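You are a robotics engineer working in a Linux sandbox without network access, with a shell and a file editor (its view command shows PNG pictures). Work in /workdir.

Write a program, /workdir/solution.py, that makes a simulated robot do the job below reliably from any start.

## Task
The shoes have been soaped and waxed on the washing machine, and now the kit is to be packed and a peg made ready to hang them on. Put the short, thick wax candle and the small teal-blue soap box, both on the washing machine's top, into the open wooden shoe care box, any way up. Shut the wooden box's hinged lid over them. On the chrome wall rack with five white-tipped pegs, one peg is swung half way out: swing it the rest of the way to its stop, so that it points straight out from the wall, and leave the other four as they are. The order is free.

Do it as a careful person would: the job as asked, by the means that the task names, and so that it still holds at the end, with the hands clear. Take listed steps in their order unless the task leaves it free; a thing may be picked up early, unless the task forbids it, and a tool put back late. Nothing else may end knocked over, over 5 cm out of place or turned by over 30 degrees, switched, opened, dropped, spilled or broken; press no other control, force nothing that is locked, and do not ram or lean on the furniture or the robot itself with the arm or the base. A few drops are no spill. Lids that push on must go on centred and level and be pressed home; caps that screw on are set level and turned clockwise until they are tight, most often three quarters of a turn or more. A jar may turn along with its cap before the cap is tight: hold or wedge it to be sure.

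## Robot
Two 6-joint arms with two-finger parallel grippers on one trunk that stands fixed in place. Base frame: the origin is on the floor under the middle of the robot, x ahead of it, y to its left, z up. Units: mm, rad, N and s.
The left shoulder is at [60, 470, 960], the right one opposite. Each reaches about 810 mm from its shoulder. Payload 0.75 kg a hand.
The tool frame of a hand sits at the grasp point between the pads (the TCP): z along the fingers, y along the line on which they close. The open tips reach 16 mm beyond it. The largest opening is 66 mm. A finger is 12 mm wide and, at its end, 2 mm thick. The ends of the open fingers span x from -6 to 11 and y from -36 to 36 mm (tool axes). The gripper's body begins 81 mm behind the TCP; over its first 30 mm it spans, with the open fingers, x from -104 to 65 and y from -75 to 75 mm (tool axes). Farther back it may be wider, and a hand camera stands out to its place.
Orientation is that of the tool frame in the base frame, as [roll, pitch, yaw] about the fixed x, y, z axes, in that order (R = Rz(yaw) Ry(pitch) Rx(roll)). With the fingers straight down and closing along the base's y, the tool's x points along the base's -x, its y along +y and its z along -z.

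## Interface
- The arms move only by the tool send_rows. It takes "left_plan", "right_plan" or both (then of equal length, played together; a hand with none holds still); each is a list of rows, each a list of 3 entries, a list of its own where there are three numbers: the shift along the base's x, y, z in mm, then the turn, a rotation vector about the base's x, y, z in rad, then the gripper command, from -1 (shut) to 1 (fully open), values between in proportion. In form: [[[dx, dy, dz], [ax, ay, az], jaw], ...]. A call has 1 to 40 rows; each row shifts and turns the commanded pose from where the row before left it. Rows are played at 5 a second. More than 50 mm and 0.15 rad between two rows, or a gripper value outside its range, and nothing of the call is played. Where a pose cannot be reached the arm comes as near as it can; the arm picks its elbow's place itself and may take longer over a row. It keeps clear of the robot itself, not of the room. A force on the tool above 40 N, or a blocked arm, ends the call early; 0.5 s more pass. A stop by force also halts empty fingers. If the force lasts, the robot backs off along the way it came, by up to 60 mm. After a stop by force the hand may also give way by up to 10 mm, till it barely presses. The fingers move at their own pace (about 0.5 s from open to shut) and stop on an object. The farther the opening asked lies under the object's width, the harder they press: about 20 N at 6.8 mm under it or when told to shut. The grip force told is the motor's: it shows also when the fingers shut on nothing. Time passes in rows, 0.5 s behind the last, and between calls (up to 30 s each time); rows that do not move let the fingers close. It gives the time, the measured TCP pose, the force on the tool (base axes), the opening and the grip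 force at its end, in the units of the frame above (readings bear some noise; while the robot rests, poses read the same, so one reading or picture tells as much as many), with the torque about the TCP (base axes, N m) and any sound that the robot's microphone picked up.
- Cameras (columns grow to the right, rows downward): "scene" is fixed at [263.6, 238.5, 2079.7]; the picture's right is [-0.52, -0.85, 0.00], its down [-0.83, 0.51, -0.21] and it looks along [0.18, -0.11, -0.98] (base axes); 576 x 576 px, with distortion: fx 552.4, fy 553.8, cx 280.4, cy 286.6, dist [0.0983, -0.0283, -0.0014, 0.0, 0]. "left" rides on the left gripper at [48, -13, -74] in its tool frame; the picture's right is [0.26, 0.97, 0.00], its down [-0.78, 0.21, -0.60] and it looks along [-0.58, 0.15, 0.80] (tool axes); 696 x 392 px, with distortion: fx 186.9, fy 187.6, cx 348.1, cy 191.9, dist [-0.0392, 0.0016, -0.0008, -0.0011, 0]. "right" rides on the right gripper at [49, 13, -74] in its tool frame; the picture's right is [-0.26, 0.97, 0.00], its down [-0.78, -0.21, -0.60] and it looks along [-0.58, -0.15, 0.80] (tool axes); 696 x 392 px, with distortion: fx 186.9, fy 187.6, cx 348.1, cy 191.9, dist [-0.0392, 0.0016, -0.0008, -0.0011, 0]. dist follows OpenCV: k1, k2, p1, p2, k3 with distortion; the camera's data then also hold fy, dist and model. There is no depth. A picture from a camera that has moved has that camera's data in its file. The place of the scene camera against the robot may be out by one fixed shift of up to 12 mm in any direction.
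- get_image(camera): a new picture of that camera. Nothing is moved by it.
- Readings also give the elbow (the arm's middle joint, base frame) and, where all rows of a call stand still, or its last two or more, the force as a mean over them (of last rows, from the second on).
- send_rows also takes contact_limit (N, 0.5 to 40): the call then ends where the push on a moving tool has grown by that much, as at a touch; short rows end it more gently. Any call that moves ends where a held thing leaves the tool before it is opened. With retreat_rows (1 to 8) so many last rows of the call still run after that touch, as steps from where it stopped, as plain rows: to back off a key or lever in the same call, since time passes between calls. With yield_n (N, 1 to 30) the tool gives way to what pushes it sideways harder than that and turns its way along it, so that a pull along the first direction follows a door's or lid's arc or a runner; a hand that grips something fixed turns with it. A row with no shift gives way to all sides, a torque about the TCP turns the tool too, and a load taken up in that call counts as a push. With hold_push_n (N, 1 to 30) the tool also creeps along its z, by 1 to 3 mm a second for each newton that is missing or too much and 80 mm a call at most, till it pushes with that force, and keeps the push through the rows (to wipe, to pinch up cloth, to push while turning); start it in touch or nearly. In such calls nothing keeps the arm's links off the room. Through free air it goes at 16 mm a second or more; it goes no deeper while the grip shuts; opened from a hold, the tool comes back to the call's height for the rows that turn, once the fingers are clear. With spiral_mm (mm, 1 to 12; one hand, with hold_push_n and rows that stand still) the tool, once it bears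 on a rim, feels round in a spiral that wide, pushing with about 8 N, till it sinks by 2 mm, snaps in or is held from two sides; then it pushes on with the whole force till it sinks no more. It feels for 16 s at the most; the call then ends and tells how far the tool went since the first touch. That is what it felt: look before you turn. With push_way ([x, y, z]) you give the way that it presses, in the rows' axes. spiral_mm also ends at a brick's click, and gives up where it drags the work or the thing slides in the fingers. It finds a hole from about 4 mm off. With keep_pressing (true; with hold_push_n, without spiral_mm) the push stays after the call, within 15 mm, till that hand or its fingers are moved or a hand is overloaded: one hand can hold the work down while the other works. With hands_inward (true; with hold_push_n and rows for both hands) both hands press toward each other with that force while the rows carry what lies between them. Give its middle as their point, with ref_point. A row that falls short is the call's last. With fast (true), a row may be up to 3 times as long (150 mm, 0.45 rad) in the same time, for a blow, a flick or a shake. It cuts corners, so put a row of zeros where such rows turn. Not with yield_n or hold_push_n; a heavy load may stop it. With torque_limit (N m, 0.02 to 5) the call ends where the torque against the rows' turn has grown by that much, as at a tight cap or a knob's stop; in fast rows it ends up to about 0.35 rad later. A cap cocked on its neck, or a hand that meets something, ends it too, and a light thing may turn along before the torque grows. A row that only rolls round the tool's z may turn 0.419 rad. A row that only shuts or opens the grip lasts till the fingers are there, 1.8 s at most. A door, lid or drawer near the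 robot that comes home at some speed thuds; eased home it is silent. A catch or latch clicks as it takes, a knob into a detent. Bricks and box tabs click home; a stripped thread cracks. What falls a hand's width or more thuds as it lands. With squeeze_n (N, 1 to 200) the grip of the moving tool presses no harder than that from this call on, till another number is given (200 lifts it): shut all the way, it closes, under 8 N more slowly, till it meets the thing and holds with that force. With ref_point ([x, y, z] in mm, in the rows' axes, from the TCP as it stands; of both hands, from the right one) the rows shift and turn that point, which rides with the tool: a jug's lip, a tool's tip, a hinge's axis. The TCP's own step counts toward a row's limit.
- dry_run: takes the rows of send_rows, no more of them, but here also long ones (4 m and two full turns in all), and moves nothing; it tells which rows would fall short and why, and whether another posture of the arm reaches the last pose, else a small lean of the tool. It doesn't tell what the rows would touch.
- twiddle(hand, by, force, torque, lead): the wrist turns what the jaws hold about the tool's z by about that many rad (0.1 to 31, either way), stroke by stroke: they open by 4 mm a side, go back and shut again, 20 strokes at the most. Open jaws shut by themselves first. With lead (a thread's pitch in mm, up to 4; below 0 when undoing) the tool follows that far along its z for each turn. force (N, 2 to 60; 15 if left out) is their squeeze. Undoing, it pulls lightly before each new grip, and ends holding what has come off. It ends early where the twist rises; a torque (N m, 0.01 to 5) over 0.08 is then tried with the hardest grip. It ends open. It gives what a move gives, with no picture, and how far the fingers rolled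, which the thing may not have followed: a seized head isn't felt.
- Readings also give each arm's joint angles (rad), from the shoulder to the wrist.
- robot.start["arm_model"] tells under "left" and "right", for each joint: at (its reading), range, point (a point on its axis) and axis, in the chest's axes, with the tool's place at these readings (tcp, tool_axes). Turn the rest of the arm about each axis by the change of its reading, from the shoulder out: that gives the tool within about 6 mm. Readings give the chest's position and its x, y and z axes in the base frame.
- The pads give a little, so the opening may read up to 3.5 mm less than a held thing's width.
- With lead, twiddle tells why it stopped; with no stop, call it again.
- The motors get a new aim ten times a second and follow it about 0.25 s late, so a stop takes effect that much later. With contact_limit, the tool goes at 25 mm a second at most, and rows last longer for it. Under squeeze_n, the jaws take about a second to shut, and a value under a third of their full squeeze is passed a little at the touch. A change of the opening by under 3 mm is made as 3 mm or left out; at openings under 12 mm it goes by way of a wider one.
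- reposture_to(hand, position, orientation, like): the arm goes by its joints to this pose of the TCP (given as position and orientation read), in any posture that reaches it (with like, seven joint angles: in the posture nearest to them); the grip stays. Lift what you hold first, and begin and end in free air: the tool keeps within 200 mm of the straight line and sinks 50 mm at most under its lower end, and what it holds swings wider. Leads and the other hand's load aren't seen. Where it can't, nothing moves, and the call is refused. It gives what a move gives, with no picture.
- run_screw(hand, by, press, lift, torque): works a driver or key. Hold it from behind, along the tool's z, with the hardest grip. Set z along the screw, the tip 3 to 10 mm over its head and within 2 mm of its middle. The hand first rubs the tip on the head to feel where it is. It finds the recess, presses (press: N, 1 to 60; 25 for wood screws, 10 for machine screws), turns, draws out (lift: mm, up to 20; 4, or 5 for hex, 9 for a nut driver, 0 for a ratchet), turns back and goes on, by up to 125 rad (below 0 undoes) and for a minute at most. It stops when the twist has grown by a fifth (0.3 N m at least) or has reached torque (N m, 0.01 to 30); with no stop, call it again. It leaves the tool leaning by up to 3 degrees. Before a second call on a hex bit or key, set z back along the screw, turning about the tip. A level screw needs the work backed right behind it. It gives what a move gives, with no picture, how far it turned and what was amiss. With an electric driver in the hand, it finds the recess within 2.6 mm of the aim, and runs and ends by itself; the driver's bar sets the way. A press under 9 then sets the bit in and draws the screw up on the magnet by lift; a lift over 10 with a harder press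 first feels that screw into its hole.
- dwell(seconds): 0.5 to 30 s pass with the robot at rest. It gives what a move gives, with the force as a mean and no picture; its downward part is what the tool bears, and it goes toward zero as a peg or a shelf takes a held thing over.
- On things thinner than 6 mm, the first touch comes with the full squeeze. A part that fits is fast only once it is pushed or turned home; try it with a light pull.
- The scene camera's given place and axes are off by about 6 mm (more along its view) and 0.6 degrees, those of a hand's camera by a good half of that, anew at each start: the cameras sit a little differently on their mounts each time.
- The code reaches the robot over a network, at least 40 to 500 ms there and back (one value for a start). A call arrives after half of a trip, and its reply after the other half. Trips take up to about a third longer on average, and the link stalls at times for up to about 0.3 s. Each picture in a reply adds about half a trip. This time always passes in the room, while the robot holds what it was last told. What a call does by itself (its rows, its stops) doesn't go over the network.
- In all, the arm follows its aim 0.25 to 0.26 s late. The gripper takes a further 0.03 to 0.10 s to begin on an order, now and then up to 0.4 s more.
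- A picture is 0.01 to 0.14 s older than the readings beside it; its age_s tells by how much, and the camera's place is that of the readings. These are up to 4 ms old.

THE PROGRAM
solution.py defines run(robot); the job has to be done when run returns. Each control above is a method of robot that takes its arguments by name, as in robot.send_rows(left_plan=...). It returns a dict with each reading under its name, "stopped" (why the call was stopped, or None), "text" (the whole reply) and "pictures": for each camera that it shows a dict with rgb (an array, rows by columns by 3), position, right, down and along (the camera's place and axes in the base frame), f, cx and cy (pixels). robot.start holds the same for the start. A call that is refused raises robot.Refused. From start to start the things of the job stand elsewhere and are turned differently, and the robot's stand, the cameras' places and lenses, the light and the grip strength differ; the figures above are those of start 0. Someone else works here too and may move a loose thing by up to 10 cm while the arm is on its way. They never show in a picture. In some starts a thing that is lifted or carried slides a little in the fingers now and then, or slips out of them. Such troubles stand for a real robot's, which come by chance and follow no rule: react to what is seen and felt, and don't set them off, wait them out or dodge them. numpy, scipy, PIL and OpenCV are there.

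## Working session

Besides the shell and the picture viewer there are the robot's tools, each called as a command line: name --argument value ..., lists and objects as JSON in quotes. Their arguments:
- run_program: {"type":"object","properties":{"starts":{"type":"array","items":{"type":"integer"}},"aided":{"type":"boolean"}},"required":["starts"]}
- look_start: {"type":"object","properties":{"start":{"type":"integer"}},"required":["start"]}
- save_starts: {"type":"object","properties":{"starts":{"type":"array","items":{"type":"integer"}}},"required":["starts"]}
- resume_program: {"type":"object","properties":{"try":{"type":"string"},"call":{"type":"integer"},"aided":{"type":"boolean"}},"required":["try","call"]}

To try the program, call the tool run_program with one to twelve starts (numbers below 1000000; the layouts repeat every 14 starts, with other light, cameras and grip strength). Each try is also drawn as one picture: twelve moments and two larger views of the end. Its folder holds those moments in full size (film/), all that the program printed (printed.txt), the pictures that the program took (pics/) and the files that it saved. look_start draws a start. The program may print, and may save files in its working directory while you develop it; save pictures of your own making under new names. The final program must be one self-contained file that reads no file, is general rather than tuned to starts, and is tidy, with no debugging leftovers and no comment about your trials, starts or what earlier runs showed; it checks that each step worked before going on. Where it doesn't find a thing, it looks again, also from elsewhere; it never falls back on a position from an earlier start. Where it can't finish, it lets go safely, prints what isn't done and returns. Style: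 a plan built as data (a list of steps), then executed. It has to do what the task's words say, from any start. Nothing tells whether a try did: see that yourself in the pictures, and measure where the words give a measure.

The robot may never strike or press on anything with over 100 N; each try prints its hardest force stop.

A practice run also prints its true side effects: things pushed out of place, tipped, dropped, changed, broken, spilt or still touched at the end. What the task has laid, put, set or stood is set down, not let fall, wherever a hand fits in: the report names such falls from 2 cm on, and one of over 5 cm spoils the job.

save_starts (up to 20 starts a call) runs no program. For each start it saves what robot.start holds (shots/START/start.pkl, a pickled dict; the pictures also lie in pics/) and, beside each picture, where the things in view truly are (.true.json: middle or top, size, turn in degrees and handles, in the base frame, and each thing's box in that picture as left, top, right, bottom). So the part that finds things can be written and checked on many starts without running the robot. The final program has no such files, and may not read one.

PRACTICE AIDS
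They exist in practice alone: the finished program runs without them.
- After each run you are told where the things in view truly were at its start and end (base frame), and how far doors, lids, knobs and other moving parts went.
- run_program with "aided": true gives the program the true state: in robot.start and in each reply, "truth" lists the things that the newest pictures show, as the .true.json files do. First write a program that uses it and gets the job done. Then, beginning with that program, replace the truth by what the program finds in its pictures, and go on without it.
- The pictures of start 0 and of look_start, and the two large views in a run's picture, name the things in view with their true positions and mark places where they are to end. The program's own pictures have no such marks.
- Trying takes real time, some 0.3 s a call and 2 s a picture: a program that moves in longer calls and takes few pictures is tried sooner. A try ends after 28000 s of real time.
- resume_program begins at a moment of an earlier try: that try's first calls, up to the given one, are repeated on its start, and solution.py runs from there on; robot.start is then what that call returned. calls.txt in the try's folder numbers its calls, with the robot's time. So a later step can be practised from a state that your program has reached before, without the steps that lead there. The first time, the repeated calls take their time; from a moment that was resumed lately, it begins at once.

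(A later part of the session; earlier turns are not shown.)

```bash
cd /workdir/dev; cat p3_world.py
```

```text
# ---------------------------------------------------------------- what is where

# What is estimated, with the doubt about each number before it is seen.
# Cameras and hands: the shift and turn from where they are read to where they are.
# Box: x, y, heading. Soap and candle: x, y, heading, height over the top. Peg: tip and heading.
DOUBTS = {"scene": [9] * 3 + [0.6 * DEG] * 3, "left": [4] * 3 + [3 * DEG] * 3, "right": [4] * 3 + [3 * DEG] * 3,
          "top": [15], "box": [60, 60, 20 * DEG], "lid": [4 * DEG],
          "soap": [50, 50, 25 * DEG, 2], "candle": [50, 50, 25 * DEG, 2], "peg": [50, 50, 50, 1 * DEG]}
# How far each may be expected to wander from one picture to the next.
DRIFTS = {"scene": [1] * 3 + [0.03 * DEG] * 3, "box": [3, 3, 1 * DEG], "lid": [0.5 * DEG],
          "soap": [6, 6, 6 * DEG, 0.5], "candle": [6, 6, 6 * DEG, 0.5]}
SLOTS = dict(zip(DOUBTS, np.split(np.arange(sum(map(len, DOUBTS.values()))),
                                  np.cumsum([len(doubt) for doubt in DOUBTS.values()]))))
GOOD_FIT = {"box": 0.6, "soap": 0.5, "candle": 0.55}
CLEAR_TIP, CLEAR_ROD, CLEAR_OUTLINE = 0.08, 0.06, 0.4

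# A picture with what the robot knew as it was taken: the camera in the tool frame, the tool as read,
# and a function that gives the bodies of the robot that may hide things.
Shot = namedtuple("Shot", "view mount tool shades")


class World:
    """A Kalman filter over the places of the things and the errors of the cameras and hands."""

    def __init__(self):
        self.state = np.zeros(sum(map(len, DOUBTS.values())))
        self.state[SLOTS["top"]], self.state[SLOTS["lid"]] = WORKTOP_HEIGHT, LID_OPEN
        self.spread = np.diag(np.concatenate(list(DOUBTS.values())) ** 2)
        self.known, self.rests = set(), {}

    def __getitem__(self, name):
        values = self.state[SLOTS[name]]
        return values if len(values) > 1 else values[0]

    def clone(self):
        return copy.deepcopy(self)

    def adopt(self, other):
        self.__dict__.update(other.__dict__)

    def plant(self, name, values, rest=None):
        """Start the estimate of one thing afresh."""
        slot = SLOTS[name]
        self.state[slot] = values
        self.spread[slot, :] = self.spread[:, slot] = 0
        self.spread[slot, slot] = np.square(DOUBTS[name])
        self.known.add(name)
        self.rests[name] = rest

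    def loosen(self, name, doubts):
        self.spread[SLOTS[name], SLOTS[name]] += np.square(doubts)

    def follow_arm(self, side, joint_change):
        """The error of a hand's reading changes with the posture: forget part of it."""
        slot = SLOTS[side]
        kept = np.exp(-np.repeat([0.08 + 0.5 * joint_change, 0.01 + 0.1 * joint_change + 0.2 * joint_change ** 2], 3))
        self.state[slot] *= kept
        self.spread[slot, :] *= kept[:, None]
        self.spread[:, slot] *= kept
        self.loosen(side, DOUBTS[side] * np.sqrt(1 - kept ** 2))

    def pose(self, name):
        if name == "box":
            x, y, heading = self["box"]
            return Pose(np.array([x, y, self["top"]]), rz(heading))
        if name == "lid":
            return self.lid_at(self["lid"])
        if name == "peg":
            return Pose(self["peg"][:3], rz(self["peg"][3]))
        x, y, heading, lift = self[name]
        heading *= not self.is_round(name)
        half_height = abs(self.rests[name][2]) @ SHAPES[name].high
        return Pose(np.array([x, y, self["top"] + lift + half_height]), rz(heading) @ self.rests[name])

    def is_round(self, name):
        return name == "candle" and self.rests[name][2, 2] > 0.5

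    def lid_at(self, angle):
        return self.pose("box").times(Pose(HINGE, rx(-angle)))

    def peg_at(self, swung):
        pivot = Pose(np.array([PEG_LENGTH, 0, 0]), np.eye(3))
        return self.pose("peg").times(Pose(pivot.p, rz(swung))).times(pivot.inverse())

    def bodies(self, name):
        if name not in self.known:
            return []
        if name == "box":
            pose = self.pose("box")
            return [Body(name, s, pose) for s in BOX_WALLS + [BOX_BOTTOM]] + [Body(name, LID, self.pose("lid"))]
        return [Body(name, PEG if name == "peg" else SHAPES[name], self.pose(name))]

    def all_bodies(self, but=None):
        return [body for name in ("box", "soap", "candle", "peg") if name != but for body in self.bodies(name)]

    def ground(self, height=0.0):
        return Body("top", GROUND, Pose(UP * (self["top"] + height), np.eye(3)))

    def over_box(self, point):
        return bool(np.all(abs(self.pose("box").local(point)[:2]) < BOX_INSIDE))

    def true_pose(self, side, read):
        return read.moved(self[side])

    def read_pose(self, side, true):
        return true.moved(-self[side])

    def eye(self, shot):
        if shot.mount is None:
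            return shot.view.given.moved(self["scene"])
        return self.true_pose(shot.view.camera, shot.tool).times(shot.mount)

    def outline(self, shot, name):
        """The points of a thing's outline that the picture should show: body, point, pixel and way outward."""
        view, eye, own = shot.view, self.eye(shot), self.bodies(name)
        others = self.all_bodies(but=name) + shot.shades(self)
        parts = []
        for k, (_, shape, pose) in enumerate(own):
            sight = pose.local(eye.p) - shape.edge
            shows_a, shows_b = ((np.sum(sight * normal, 1) > 0) & (abs(normal @ PRINTED.get(name, np.zeros(3))) < 0.5)
                                for normal in (shape.normal_a, shape.normal_b))
            rim = shows_a != shows_b
            near, far = np.where(shows_a[:, None], [shape.normal_a, shape.normal_b], [shape.normal_b, shape.normal_a])
            away = (far - near * np.sum(near * far, 1)[:, None])[rim]
            points = pose.carry(shape.edge[rim])
            pixels, across = view.outward(eye, points, shape.tangent[rim] @ pose.R.T, away @ pose.R.T)
            parts.append((np.full(len(points), k), shape.edge[rim], pixels, across, length(points - eye.p)))
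        body, point, pixel, across, distance = map(np.concatenate, zip(*parts))
        keep = view.shows(pixel)
        if keep.any():
            outside, inside = (view.rays(eye, (pixel + step * across)[keep]) for step in (2.5, -1.0))
            hidden = np.minimum(depths(eye.p, outside, others), depths(eye.p, inside, others)).min(0)
            free = (depths(eye.p, outside, own).min(0) >= 1e6) | (name in PRINTED)
            keep[keep] = (hidden > distance[keep] - 3) & free
        return body[keep], point[keep], pixel[keep], across[keep]

    def update(self, names, residuals, prior, scale):
        """Fit the named parts of the state to the residuals; the rest follows by its correlation."""
        free = np.concatenate([SLOTS[name] for name in names])
        mean, spread = prior

        def at(values):
            self.state[free] = values
            return residuals()

        before = spread[np.ix_(free, free)]
        values, after = robust_fit(at, self.state[free], mean[free], before, scale)
        gain = np.linalg.solve(before, spread[free]).T
        self.state = mean + gain @ (values - mean[free])
        self.spread = spread - gain @ (before - after) @ gain.T

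    def fit(self, shot, name, reaches):
        """Draw a thing's outline onto the picture's edges. Gives the share of it that then matches."""
        prior, view = (self.state.copy(), self.spread.copy()), shot.view
        for reach in reaches:
            body, point, pixel, across = self.outline(shot, name)
            if len(body) < 10:
                return 0.0
            found, good = view.edges(name, pixel, across, reach)

            def residuals():
                poses = [b.pose for b in self.bodies(name)]
                points = (np.einsum("nij,nj->ni", np.array([p.R for p in poses])[body], point)
                          + np.array([p.p for p in poses])[body])
                return np.sum((view.project(self.eye(shot), points) - found) * across, axis=1)[good]

            self.update([view.camera, "top", name] + ["lid"] * (name == "box"), residuals, prior, max(reach / 4, 0.8))
        slack = 1.0 + 1.2 * view.focus[0] / length(self.pose(name).p - self.eye(shot).p)
        return float(np.sum(ramp(abs(residuals()), 1.5 * slack, 0.5 * slack)) / (len(body) + 3))

    def seeds(self, shot, name):
        """Places near the height of the top where the picture has the thing's colour."""
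        view, eye = shot.view, self.eye(shot)
        level = self["top"] + (BOX_RIM if name == "box" else 40)
        if name == "candle":
            step, corner = 3.0, self.pose("box").p[:2] - 400
            grid = np.mgrid[0:800:step, 0:800:step].T + corner
            pixels = view.project(eye, np.c_[grid.reshape(-1, 2), np.full(grid.size // 2, level)]).reshape(grid.shape)
            plan = view.read(view.maps[name] * (view.warm > 0.02), pixels) * view.shows(pixels)
            places = view.spots(plan, 22 / step, 5)[0] * step + corner
            return [np.r_[place, level] for place in places]
        mask = ndimage.binary_opening(view.maps[name] > 0.6, iterations=2 if name == "box" else 1)
        labels, count = ndimage.label(ndimage.binary_closing(mask, iterations=3))
        areas, seeds = np.bincount(labels.ravel())[1:], []
        for label in np.argsort(-areas)[:4] + 1:
            ray = view.rays(eye, ndimage.center_of_mass(labels == label)[::-1])[0]
            distance = (level - eye.p[2]) / min(ray[2], -1e-3)
            place, area = eye.p + distance * ray, areas[label - 1] * (distance / view.focus[0]) ** 2
            if area > (12000 if name == "box" else 300) and length(place[:2]) < 1100:
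                seeds.append(place)
        return seeds

    def search(self, shot, name):
        """Look for a thing all over the picture. Gives the best fit's score and the world that goes with it."""
        trials = []
        for seed in self.seeds(shot, name):
            if name == "box":
                starts = [(np.r_[seed[:2], a * DEG], None, 1.0) for a in range(0, 360, 20)]
            else:
                lift = BOX_FLOOR if self.over_box(seed) else 0
                starts = [(np.r_[seed[:2], a * DEG, lift], rest, 0.92 if k else 1.0)
                          for k, rest in enumerate(RESTS[name])
                          for a in (range(0, 180, 45) if k or name == "soap" else [0])]
            for values, rest, liking in starts:
                trial = self.clone()
                trial.plant(name, values, rest)
                score = trial.fit(shot, name, (30, 20, 12, 6) if name == "box" else (14, 8, 5))
                trials.append((score * liking, liking, trial.state[SLOTS[name]], rest))
        best = (0.0, self)
        for _, liking, values, rest in sorted(trials, key=lambda t: -t[0])[:4]:
            trial = self.clone()
            if name != "box":
                values[3] = BOX_FLOOR if self.over_box(np.r_[values[:2], 0]) else 0
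            trial.plant(name, values, rest)
            score = trial.fit(shot, name, (12, 8, 5, 3, 3) if name == "box" else (6, 4, 3, 3)) * liking
            if score > best[0] and trial.plausible(shot, name) and trial.share_shown(shot, name) > 0.5:
                best = (score, trial)
        return best

    def plausible(self, shot, name):
        """Whether a fitted thing has its colour inside its outline and stands where a thing can stand."""
        _, _, pixel, across = self.outline(shot, name)
        if len(pixel) < 14:
            return False
        view, inside = shot.view, pixel - 3.5 * across
        if name == "box":
            return np.mean(view.read(view.maps[name], inside)) > 0.5
        pose = self.pose(name)
        walls = min(b.shape.distance(b.pose.local(pose.p[None]))[0] for b in self.bodies("box"))
        if name == "soap":
            return walls > 8 and np.mean(view.read(view.maps[name], inside)) > 0.45
        return walls > 8 and np.median(view.read(view.warm, inside)) > 0.06 and np.median(view.read(view.light, inside)) > 0.5

    def share_shown(self, shot, name):
        """How much of a thing would be in the picture and not behind something else."""
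        if name not in self.known:
            return 0.0
        eye, points = self.eye(shot), np.vstack([b.pose.carry(b.shape.edge[::3]) for b in self.bodies(name)])
        return np.mean(shot.view.shows(shot.view.project(eye, points))
                       & unshaded(eye.p, points, self.all_bodies(but=name) + shot.shades(self)))

    def observe(self, shot, names, sought=None):
        """Take in a picture. Gives the names of the things that it showed."""
        for name, drift in DRIFTS.items():
            self.loosen(name, drift)
        seen = set()
        for name in names:
            if name != "box" and "box" not in self.known:
                break
            share, score, best = self.share_shown(shot, name), 0.0, self
            if share > (0.1 if name == "box" else 0.35):
                best = self.clone()
                wide = (24, 16, 10) if name == "box" else (14, 9)
                score = best.fit(shot, name, wide + (6, 4, 3, 3)) * best.plausible(shot, name)
            if score < GOOD_FIT[name] + 0.1 and (share > 0.6 or name == sought or name not in self.known):
                other_score, other = self.search(shot, name)
                if other_score > max(score, GOOD_FIT[name]) + 0.08:
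                    score, best = other_score, other
            if score > GOOD_FIT[name]:
                self.adopt(best)
                seen.add(name)
        return seen

    def find_lid(self, shot):
        """Fit the lid anew after it was moved. Tells whether the picture shows how it stands."""
        trials = []
        for angle in np.arange(0, 111, 10) * DEG:
            trial = self.clone()
            trial.plant("lid", angle)
            trials.append((trial.fit(shot, "box", (12, 8, 5, 3, 3)), trial))
        score, best = max(trials, key=lambda pair: pair[0])
        if score > GOOD_FIT["box"]:
            self.adopt(best)
        return score > GOOD_FIT["box"]

    def peg_heading(self, sightings, headings):
        """The heading in which a rod runs most clearly from the tip as each picture has it, and how clearly."""
        contrasts = []
        for shot, tip in sightings:
            eye, shades = self.eye(shot), shot.shades(self)
            contrasts.append([shot.view.rod_contrast(eye, tip, heading, shades) for heading in headings])
        best = ndimage.gaussian_filter1d(np.sum(contrasts, axis=0), 1.0).argmax()
        return headings[best], np.max(contrasts, axis=0)[best]

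    def find_peg(self, shots):
        """Look for a white tip that three pictures agree on, at the end of a rod that is part way out."""
        bundles = []
        for shot in shots:
            pixels, contrasts = map(np.concatenate, zip(*(shot.view.tips(radius, 14) for radius in (2.8, 4.2))))
            if len(pixels):
                bundles.append((shot, self.eye(shot).p, shot.view.rays(self.eye(shot), pixels), contrasts))
        tips = []
        for (_, a, rays_a, _), (_, b, rays_b, _) in itertools.combinations(bundles, 2):
            for ray_a, ray_b in itertools.product(rays_a, rays_b):
                far_a, far_b = np.linalg.lstsq(np.c_[ray_a, -ray_b], b - a, rcond=None)[0]
                one, other = a + far_a * ray_a, b + far_b * ray_b
                if (min(far_a, far_b) > 80 and ray_a @ ray_b < 0.9 and length(one - other) < 22
                        and 150 < one[2] - self["top"] < 600 and 300 < one[0] < 800
                        and all(length(one - tip) > 12 for tip in tips)):
                    tips.append((one + other) / 2)
        pegs = []
        for tip in tips:
            sightings, support = [], 0.0
            for shot, origin, rays, contrasts in bundles:
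                nearest = origin + rays * (rays @ (tip - origin))[:, None]
                merits = contrasts * ramp(length(nearest - tip), 22, 6)
                if merits.max() > CLEAR_TIP / 2:
                    sightings.append((shot, nearest[merits.argmax()]))
                    support += merits.max()
            if len(sightings) >= 3:
                heading, contrast = self.peg_heading(sightings, np.arange(-76, 77, 1.0) * DEG)
                if contrast > CLEAR_ROD and 15 * DEG < abs(heading) < 70 * DEG:
                    pegs.append((support * contrast, np.r_[tip, heading], sightings))
        for _, values, sightings in sorted(pegs, key=lambda peg: -peg[0])[:3]:
            trial = self.clone()
            trial.plant("peg", values)
            for shot, tip in sightings:
                trial.fit_tip(shot, shot.view.project(self.eye(shot), tip)[0])
            if trial.follow_peg(shots[0], (3, 3, 1)) is not None and length(trial["peg"][:3] - values[:3]) < 25:
                self.adopt(trial)
                return True
        return False

    def fit_tip(self, shot, pixel):
        """Take in where a picture has the peg's tip. Gives the place on that line of sight nearest to the estimate."""
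        def nearest():
            eye = self.eye(shot)
            ray = shot.view.rays(eye, pixel)[0]
            return eye.p + ray * (ray @ (self["peg"][:3] - eye.p))

        def residuals():
            return shot.view.project(self.eye(shot), self["peg"][:3])[0] - pixel

        prior = (self.state.copy(), self.spread.copy())
        self.state[SLOTS["peg"][:3]] = nearest()
        self.update([shot.view.camera, "peg"], residuals, prior, 1.0)
        return nearest()

    def follow_peg(self, shot, doubts):
        """Look for the peg's white tip near where it should be. Gives its place as this picture has it, or None."""
        view, eye, peg = shot.view, self.eye(shot), self.pose("peg")
        cap = peg.carry(TIP)
        if not view.shows(view.project(eye, cap)).all() or not unshaded(eye.p, peg.p[None], shot.shades(self))[0]:
            return None
        across = np.array([rz(a)[:2, 0] for a in np.arange(32) * np.pi / 16])
        rim, sight = cap[(view.project(eye, cap) @ across.T).argmax(0)], peg.p - eye.p
        sideways = np.linalg.svd(sight[None])[2][1:]
        offsets = np.mgrid[-48:48.1:1.2, -48:48.1:1.2].reshape(2, -1).T @ sideways
        shifts = np.vstack([(sight + offsets) * depth - sight for depth in (0.9, 1.0, 1.1)])
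        rims = view.project(eye, (rim + shifts[:, None]).reshape(-1, 3)).reshape(len(shifts), -1, 2)
        scores = view.cap_scores(rims, across) * np.tile(1 - (length(offsets) / 90) ** 2, 3)
        if scores.max() < CLEAR_OUTLINE:
            return None
        self.loosen("peg", [*doubts, 0])
        return self.fit_tip(shot, view.project(eye, peg.p + offsets[scores.argmax() % len(offsets)])[0])

    def swing_peg(self, angle):
        self.state[SLOTS["peg"]] = np.r_[self.peg_at(angle).p, self["peg"][3] + angle]

    def measure_peg(self, shot):
        """Look for the peg along its arc, and measure its heading. Tells whether the picture showed it."""
        for angle in np.array([0, -12, 12, -24, 24, -36, 36]) * DEG:
            trial = self.clone()
            trial.swing_peg(angle)
            tip = trial.follow_peg(shot, (20, 20, 1))
            if tip is not None:
                heading, contrast = trial.peg_heading([(shot, tip)], trial["peg"][3] + np.arange(-14, 14.1, 0.5) * DEG)
                self.dbg = contrast
                if contrast > CLEAR_ROD:
                    trial.state[SLOTS["peg"][3]] = heading
                    self.adopt(trial)
                    self.dbg = contrast
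                    return True
        return False
```

```bash
cd /workdir/dev; cat p4_arm.py p5_plans.py
```

```text
# ---------------------------------------------------------------- the arms

UPPER_ARM_LENGTH, UPPER_ARM_BEND, FOREARM_LENGTH, HAND_LENGTH = 305.8, 0.196, 300.0, 199.8
ROOMY = 25.0  # the clearance wanted on free ways
CREEP_STEP = 2.0


class Arm:
    """One arm. Its poses are true ones, as far as they are known; its joint angles are as read."""

    def __init__(self, robot, world, side):
        model = robot.start["arm_model"][side]
        self.robot, self.world, self.side = robot, world, side
        self.sense = -1 if side == "left" else 1
        self.shoulder = np.add(robot.start["chest position"], model["point"][1])
        self.limits = np.delete(model["range"], 2, axis=0) + [0.07, -0.07]
        self.limits[[2, 4], 0] = 0.6, 0.3  # neither the elbow nor the wrist is ever quite straight
        self.take_reading(robot.start)
        self.aim, self.home, self.opening, self.held = self.read, self.read, FULL_OPENING, None
        view = View(side, robot.start["pictures"][side])
        self.given_mount = self.read.inverse().times(view.given)
        self.mount = camera_mount(view, self.read, self.width)

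    def take_reading(self, reply):
        orientation = Rotation.from_euler("xyz", reply[self.side + "_orientation"]).as_matrix()
        self.read = Pose(np.array(reply[self.side + "_position"], float), orientation)
        self.joints = np.delete(reply[self.side + "_joint angles"], 2)
        self.width = reply[self.side + "_width"]

    @property
    def pose(self):
        return self.world.true_pose(self.side, self.read)

    def links(self, q):
        """The frames of the upper arm, the forearm, the wrist and the tool at these joint angles."""
        waist = rz(self.sense * q[0])
        upper = Pose(self.shoulder, waist @ ry(q[1] + UPPER_ARM_BEND))
        fore = Pose(upper.carry(UPPER_ARM_LENGTH * UP), waist @ ry(q[1] + q[2]))
        wrist = Pose(fore.p, fore.R @ rz(self.sense * q[3]))
        hand = Pose(fore.carry(FOREARM_LENGTH * UP), wrist.R @ ry(q[4]) @ rz(self.sense * q[5]))
        return upper, fore, wrist, hand.backed(-HAND_LENGTH)

    def pose_at(self, q):
        return self.world.true_pose(self.side, self.links(q)[-1])

    def solve(self, pose):
        """The joint angles for a pose, or None if it is out of easy reach."""
        read = self.world.read_pose(self.side, pose)
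        span = read.backed(HAND_LENGTH).p - self.shoulder
        a, b, c = UPPER_ARM_LENGTH, FOREARM_LENGTH, length(span)
        if not abs(a - b) < c < a + b:
            return None
        slope = np.arctan2(length(span[:2]), span[2])
        upper = slope - np.arccos((a * a + c * c - b * b) / (2 * a * c)) - UPPER_ARM_BEND
        fore = slope + np.arccos((b * b + c * c - a * a) / (2 * b * c))
        m = (rz(bearing(span)) @ ry(fore)).T @ read.R
        q = np.array([self.sense * bearing(span), upper, fore - upper, self.sense * np.arctan2(m[1, 2], m[0, 2]),
                      np.arccos(np.clip(m[2, 2], -1, 1)), self.sense * np.arctan2(m[2, 1], -m[2, 0])])
        return q if np.all((q > self.limits[:, 0]) & (q < self.limits[:, 1])) else None

    def leaned(self, pose, angle):
        """The pose with the fingers swung away from the shoulder by this angle."""
        return Pose(pose.p, turn(-angle * rz(bearing(pose.p - self.shoulder))[:, 1]) @ pose.R)

    def raised(self, pose, height):
        """Joint angles that bring the hand up to this height, leaning it no more than it takes."""
        pose = pose.shifted(UP * max(height - pose.p[2], 0))
        solutions = (self.solve(self.leaned(pose, angle * DEG)) for angle in range(0, 51, 5))
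        return next((q for q in solutions if q is not None), None)

    def finger_bodies(self, pose, opening, shapes=FINGERS):
        return [Body("finger", shape, pose.shifted(side * opening / 2 * pose.R[:, 1])) for side, shape in shapes.items()]

    def held_bodies(self, pose, held):
        return [Body(held.name, held.shape, pose.times(held.pose))] if held else []

    def link_bodies(self, q):
        upper, fore, wrist, _ = self.links(q)
        pose = self.pose_at(q)
        return ([Body("arm", UPPER_ARM, upper), Body("arm", FOREARM[0], fore), Body("arm", FOREARM[1], wrist)]
                + [Body("arm", shape, pose) for shape in PALM + [HAND_CAMERA]])

    def room(self, pose, opening=None, held=None, but=None, enough=ROOMY):
        """The clearance that the arm, its fingers and a held thing would have at a pose."""
        q = self.solve(pose)
        return -np.inf if q is None else self.room_at(q, opening, held, but, enough)

    def room_at(self, q, opening=None, held=None, but=None, enough=ROOMY):
        pose, obstacles = self.pose_at(q), self.world.all_bodies(but)
        fingers = self.finger_bodies(pose, self.width if opening is None else opening)
        enough = clearance(fingers, obstacles + [self.world.ground(-4)], enough)
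        enough = clearance(self.link_bodies(q), obstacles + [self.world.ground(LOW_CLUTTER)], enough)
        return clearance(self.held_bodies(pose, held), obstacles, enough) if held else enough

    def find_way(self, goal):
        """The shortest way with room to spare: direct, or by one or two poses higher up or nearer the shoulder."""
        start, end, here = self.joints, self.solve(goal), self.pose
        require(end is not None, "a pose is out of reach")
        most = min(self.room_at(q, held=self.held) for q in (start, end))
        lowest = min(here.p[2], goal.p[2], self.world["top"] + 150)
        vias = [self.solve(pose.backed(distance)) for pose in (here, goal) for distance in (50, 100)]
        for pose, pull, height in itertools.product(map(self.pose_at, np.linspace(start, end, 4)),
                                                    (0, 0.2, 0.4), (200, 270, 320, 360, 400)):
            vias.append(self.raised(pose.shifted(pull * (self.shoulder - pose.p) * [1, 1, 0]), self.world["top"] + height))
        stops = np.array([start, end] + list({tuple(q) for q in vias if q is not None}))
        counts = (abs(stops[:, None] - stops) @ [25, 25, 20, 8, 10, 5]).astype(int) + 1
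        leg_rooms = {}

        def leg(a, b):
            return np.linspace(stops[a], stops[b], counts[a, b] + 1)[1:]

        def room(q):
            return min(self.pose_at(q).p[2] - lowest + ROOMY + 10, self.room_at(q, held=self.held, enough=most))

        def leg_room(a, b, floor):
            if (a, b) not in leg_rooms:
                leg_rooms[a, b] = least((room(q) for k in (0, 4, 2, 6, 1, 3, 5, 7) for q in leg(a, b)[::-1][k::8]), floor)
            return leg_rooms[a, b]

        def merit(way, floor):
            legs = list(zip(way, way[1:]))
            return least((leg_room(a, b, floor) for a, b in legs[::2] + legs[1::2]), floor)

        ways = [(0, 1)] + [(0, *between, 1) for k in (1, 2) for between in itertools.permutations(range(2, len(stops)), k)]
        way = best_of([(0.1 * counts[way[:-1], way[1:]].sum() + len(way), way) for way in ways],
                      merit, most, min(most - 4, 10))
        require(way, "there is no free way")
        return [self.pose_at(q) for a, b in zip(way, way[1:]) for q in leg(a, b)]

    def play(self, poses, pace=30.0, **options):
        """Pass through the poses at up to `pace` mm a row, easing in and out. Gives why it was stopped, or None."""
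        path = [self.aim] + [self.world.read_pose(self.side, pose) for pose in poses]
        steps = np.array([a.to(b) for a, b in zip(path, path[1:])])
        due = np.r_[0, np.cumsum(np.maximum(length(steps[:, :3]), 300 * length(steps[:, 3:])) / pace + 1e-6)]
        for count in itertools.count(1):
            speeds = np.minimum(np.minimum(np.arange(1, count + 1), np.arange(count, 0, -1)) / 3, 1)
            if speeds.sum() >= due[-1]:
                break
        places = np.interp(np.cumsum(speeds) / speeds.sum() * due[-1], due, np.arange(len(path)))
        segments = np.minimum(places.astype(int), len(steps) - 1)
        marks = [self.aim] + [path[k].moved(steps[k] * (place - k)) for k, place in zip(segments, places)]
        rows = [a.to(b) for a, b in zip(marks, marks[1:])]
        for first in range(0, len(rows), 40):
            stopped = self.send(rows[first:first + 40], marks[min(first + 40, len(rows))], **options)
            if stopped:
                return stopped
        return None

    def send(self, rows, aim, **options):
        jaw = 2 * self.opening / FULL_OPENING - 1
        plan = [[row[:3].tolist(), row[3:].tolist(), jaw] for row in rows]
        before = self.joints
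        reply = self.robot.send_rows(**{self.side + "_plan": plan}, **options)
        self.take_reading(reply)
        self.world.follow_arm(self.side, length((self.joints - before)[:5]))
        stopped = reply["stopped"] or ("it fell short" if length(self.read.p - aim.p) > 45 else None)
        self.aim = self.read if stopped else aim
        return stopped

    def follow(self, poses, pace=30.0):
        """Pass through the poses in free air."""
        stopped = self.play(poses, pace)
        if self.held and self.width < self.held.shape.high.min():
            self.held = None
            raise Trouble("the thing slipped out of the fingers")
        require(not stopped, f"the arm was stopped: {stopped}")
        self.aim = self.aim.moved(0.5 * self.aim.to(self.read))

    def slide(self, pose, pace=20.0):
        self.follow([pose], pace)

    def settle(self, pose, tolerance):
        """Make up for the sag and the friction of the joints till the hand is at the pose."""
        for _ in range(4):
            miss = self.pose.to(pose)
            if length(miss[:3]) < tolerance and length(miss[3:]) < 0.7 * tolerance * DEG:
                break
            self.aim = self.read
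            self.slide(pose)
        return length(self.pose.to(pose)[:3])

    def creep(self, poses):
        """Go through poses a short step apart till the hand lags or its grip slides. Tells whether it was held up."""
        places, width = [self.read.p], self.width
        for count, pose in enumerate(poses):
            aim = self.world.read_pose(self.side, pose)
            way = self.aim.to(aim)
            if self.send([way / 2] * 2, aim) or self.width < width - 1.2:
                return True
            places.append(self.read.p)
            if count > 4 and (places[-1] - places[-3]) @ way[:3] < 0.7 * way[:3] @ way[:3]:
                return True
        return False

    def set_opening(self, opening):
        if opening != self.opening:
            self.opening = opening
            self.send([np.zeros(6)] * 2, self.aim)

    def withdraw(self):
        """Leave a tight spot in a straight line: backwards, upwards, or between the two."""
        here, now = self.pose, self.room_at(self.joints, held=self.held)
        if now >= ROOMY - 8:
            return
        back = -here.R[:, 2]
        exits = [(0.03 * distance + cost, here.shifted(distance * way / length(way)))
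                 for distance in (30, 60, 90, 120, 160, 200) for cost, way in ((0, back), (1, back + UP), (2, UP))]

        def merit(goal, floor):
            rooms = [self.room(pose, held=self.held) for pose in here.line(goal, 6)]
            return rooms[-1] + 3 * min(min(rooms) - now + 2, 0) if min(rooms) > -np.inf else -np.inf

        goal = best_of(exits, merit, ROOMY, now)
        if goal is not None:
            self.slide(goal)

    def travel(self, goal, opening=FULL_OPENING):
        """Go to a pose in the open; an empty hand comes with this opening."""
        self.withdraw()
        if not self.held:
            self.set_opening(opening)
        self.follow(self.find_way(goal), 30.0 if self.held else 40.0)


# ---------------------------------------------------------------- how to take hold

SNUG = 14.0  # the clearance wanted where the hand goes in between things
GRIP_DEPTH, RELEASE_SLACK, SPOT_HOVER = 12.0, 11.0, 140.0
LID_PUSH_RADIUS, PEG_GRIP, PEG_HOVER = 128.0, 22.0, 110.0
LID_AJAR = 2 * DEG  # from here on the lid is eased home
PEG_OVERSWING = 11 * DEG  # how far beyond square to the wall the stop is felt for

# The tool's pose in the thing's frame, the thing as it will sit in the hand, the least and the greatest
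# width at which the fingers may close on it, and the opening to come with.
Grasp = namedtuple("Grasp", "tool held widths opening")


def twist(arm, pose, yaw):
    """By how many degrees a hand of this yaw is turned from its easiest."""
    return abs((yaw - bearing(pose.p - arm.shoulder) + np.pi) % (2 * np.pi) - np.pi) / DEG


def plan_grasp(arm, name):
    """The most upright grasp across a thing's narrow side that leaves the hand room."""
    world = arm.world
    thing, half = world.pose(name), SHAPES[name].high
    across = min((k for k in range(3) if abs(thing.R[2, k]) < 0.5), key=lambda k: half[k])
    width = 2 * half[across] + 2
    yaws = bearing(thing.R[:, across]) + np.arange(90, 450, 15 if world.is_round(name) else 180) * DEG
    point = thing.p + UP * (abs(thing.R[2]) @ half - GRIP_DEPTH)
    options = [(0.15 * abs(pitch) + 0.15 * abs(roll) + 0.008 * roll ** 2
                + 0.012 * twist(arm, thing, yaw) + 0.02 * (FULL_OPENING - opening),
                (yaw, pitch * DEG, roll * DEG, opening))
               for yaw in yaws for pitch in range(-40, 41, 10) for roll in range(-30, 31, 6)
               for opening in {min(width + slack, FULL_OPENING) for slack in (13, 19, 26)}]

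    def grasp_of(option):
        yaw, pitch, roll, opening = option
        tool, square = (Pose(point, rz(yaw) @ FINGERS_DOWN @ rx(r) @ ry(pitch)).times(Pose(-PAD, np.eye(3)))
                        for r in (roll, 0))
        between = tool.local(thing.carry(SHAPES[name].edge))
        between = between[between[:, 2] < FINGERTIP[2], 1]
        tool = tool.shifted(tool.R[:, 1] * (between.max() + between.min()) / 2)
        held = Body(name, SHAPES[name], square.inverse().times(thing))
        widths = (width - 6, np.ptp(between) + 9)
        return Grasp(thing.inverse().times(tool), held, widths, opening), (opening - np.ptp(between)) / 2

    def merit(option, floor):
        grasp, play = grasp_of(option)
        most = min(SNUG, play + 3)
        return grasp_room(arm, grasp, most, floor) if most > floor else most

    option = best_of(options, merit, SNUG, 0)
    require(option, f"there is no room to take the {name}")
    return grasp_of(option)[0]


def grasp_room(arm, grasp, most, floor=-np.inf):
    tool = arm.world.pose(grasp.held.name).times(grasp.tool)
    return least((arm.room(tool.backed(d), grasp.opening, grasp.held if d > 30 else None, grasp.held.name, most)
                  for d in (0, 80, 35, 17, 57)), floor)


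def plan_spot(arm, opening, leave_room):
    """Where and how to set the held thing down in the box: the tool's pose in the box's frame."""
    world, held = arm.world, arm.held
    box = world.pose("box")
    far = -np.sign(box.local(arm.shoulder)[0])
    thing_up = held.pose.R @ world.rests[held.name][2]
    held_pitch = np.arctan2(thing_up[0], -thing_up[2])
    options = []
    for yaw, pitch, along, across in itertools.product(
            np.add.outer([0, 90, 180, 270], [-20, 0, 20]).ravel() * DEG,
            {round(share * held_pitch, 2) for share in (0, 0.5, 1)}, (0, 8, 16, 24), (-7, 0, 7)):
        tool = Pose(np.zeros(3), ry(-far * along * DEG) @ rx(across * DEG) @ rz(yaw) @ FINGERS_DOWN @ ry(pitch))
        corners = tool.times(held.pose).carry(held.shape.corners)
        height = BOX_FLOOR + 2 - corners[:, 2].min()
        points = np.vstack([corners] + [b.pose.carry(b.shape.edge) for b in arm.finger_bodies(tool, opening)])
        points = points[points[:, 2] < BOX_RIM - height]
        at_rim = points + np.outer((BOX_RIM - height - points[:, 2]) / tool.R[2, 2], tool.R[:, 2])
        swept = np.vstack([points, at_rim])[:, :2]
        low, high = -BOX_INSIDE + SNUG - swept.min(0), BOX_INSIDE - SNUG - swept.max(0)
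        if np.any(high - low < -2 * (SNUG - 4)):
            continue
        low, high = np.minimum(low, (low + high) / 2), np.maximum(high, (low + high) / 2)
        cost = (0.15 * np.arccos(min((tool.R @ thing_up)[2], 1)) / DEG + 0.05 * np.arccos(-tool.R[2, 2]) / DEG
                + 0.005 * twist(arm, box, world["box"][2] + yaw))
        for x, y, drop in itertools.product(np.r_[low[0] - 5, np.linspace(low[0], high[0], 7), high[0] + 5],
                                            np.linspace(low[1], high[1], 1 + int(min((high[1] - low[1]) / 6, 3))),
                                            (0, 6, 13)):
            options.append((cost + 0.4 * drop + 0.15 * leave_room * max(45 - far * x, 0),
                            Pose(np.array([x, y, height + drop]), tool.R)))

    spot = best_of(options, lambda spot, floor: spot_room(arm, spot, opening, floor), SNUG, 1)
    require(spot, f"there is no room for the {held.name} in the box")
    return spot


def spot_room(arm, spot, opening, floor=-np.inf):
    tool = arm.world.pose("box").times(spot)
    return least((arm.room(tool.backed(d), opening, arm.held if d else None, enough=SNUG)
                  for d in (0, SPOT_HOVER, 16, 70, 42, 105)), floor)


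def plan_lid(arm):
    """Poses that bring the shut fingertips in behind the lid and carry it down its arc till it is nearly shut."""
    world = arm.world
    angles = np.linspace(max(world["lid"], LID_AJAR), LID_AJAR, 2 + int(max(world["lid"], 0) / (8 * DEG)))
    behind = world.lid_at(min(angles[0], 90 * DEG)).R[:, 2]
    others = [b for b in world.all_bodies() if b.shape is not LID] + [world.ground(LOW_CLUTTER)]

    def poses_of(option):
        offset, yaw, lean, run_up = option
        poses = []
        for angle in angles:
            point = world.lid_at(angle).carry([offset, -LID_PUSH_RADIUS, LID_THICKNESS])
            pose = Pose(point, rz(bearing(point - arm.shoulder) + yaw) @ FINGERS_DOWN)
            poses.append(arm.leaned(pose, lean * ramp(angle, -30 * DEG, 70 * DEG)).times(Pose(-FINGERTIP, np.eye(3))))
        return [poses[0].shifted(run_up * behind)] + poses

    def rooms(poses):
        yield arm.room(poses[0], 0)
        for angle, pose in zip(angles, poses[1:]):
            q = arm.solve(pose)
            lids = [Body("lid", shape, world.lid_at(max(angle - ahead * DEG, 0)))
                    for ahead in (0, 12, 24) for shape in (LID, CLASP)]
            yield -np.inf if q is None else clearance(arm.link_bodies(q), others + lids, ROOMY)
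        yield ROOMY if arm.raised(poses[0], world["top"] + 320) is not None else 0

    options = [(0.04 * abs(offset) + 0.02 * abs(yaw) + 0.1 * lean + 0.03 * run_up, (offset, yaw * DEG, lean * DEG, run_up))
               for offset in (-90, -60, 60, 90) for yaw in range(-90, 91, 30)
               for lean in range(0, 51, 10) for run_up in (50, 70, 90)]
    option = best_of(options, lambda option, floor: least(rooms(poses_of(option)), floor), ROOMY, 5)
    require(option, "there is no room to shut the lid")
    return poses_of(option)


def peg_grasp(arm, style, swung=0.0):
    """The level hand with one finger over the peg and one under it, once the peg has swung by this much."""
    point, (skew, roll) = arm.world.peg_at(swung).carry([PEG_GRIP, 0, 0]), style
    return Pose(point, rz(bearing(point - arm.shoulder) + skew) @ ry(90 * DEG) @ rz(roll)).times(Pose(-PAD, np.eye(3)))


def plan_swing(arm, sense):
    """The way of holding the peg with which this arm swings it farthest, and by how much."""
    swings = np.arange(0, max(PEG_OVERSWING - sense * arm.world["peg"][3], 0) + 2 * DEG, 2 * DEG)

    def span(style):
        grasp = peg_grasp(arm, style)
        if min(arm.room(grasp.backed(d), FULL_OPENING, but="peg") for d in (PEG_HOVER, PEG_HOVER / 2)) < SNUG:
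            return -1.0
        reached = -1.0
        for swung in swings:
            pose = peg_grasp(arm, style, sense * swung)
            rod = arm.world.peg_at(sense * swung).R[:, 0]
            if rod @ pose.R[:, 2] < -0.1 or arm.room(pose, FULL_OPENING, but="peg") < SNUG:
                break
            reached = swung
        return reached

    styles = itertools.product(np.array([24, -24, 19, -19, 30, -30, 14, -14, 38, -38]) * DEG, (90 * DEG, -90 * DEG))
    return max(((style, span(style)) for style in styles), key=lambda pair: pair[1])
```

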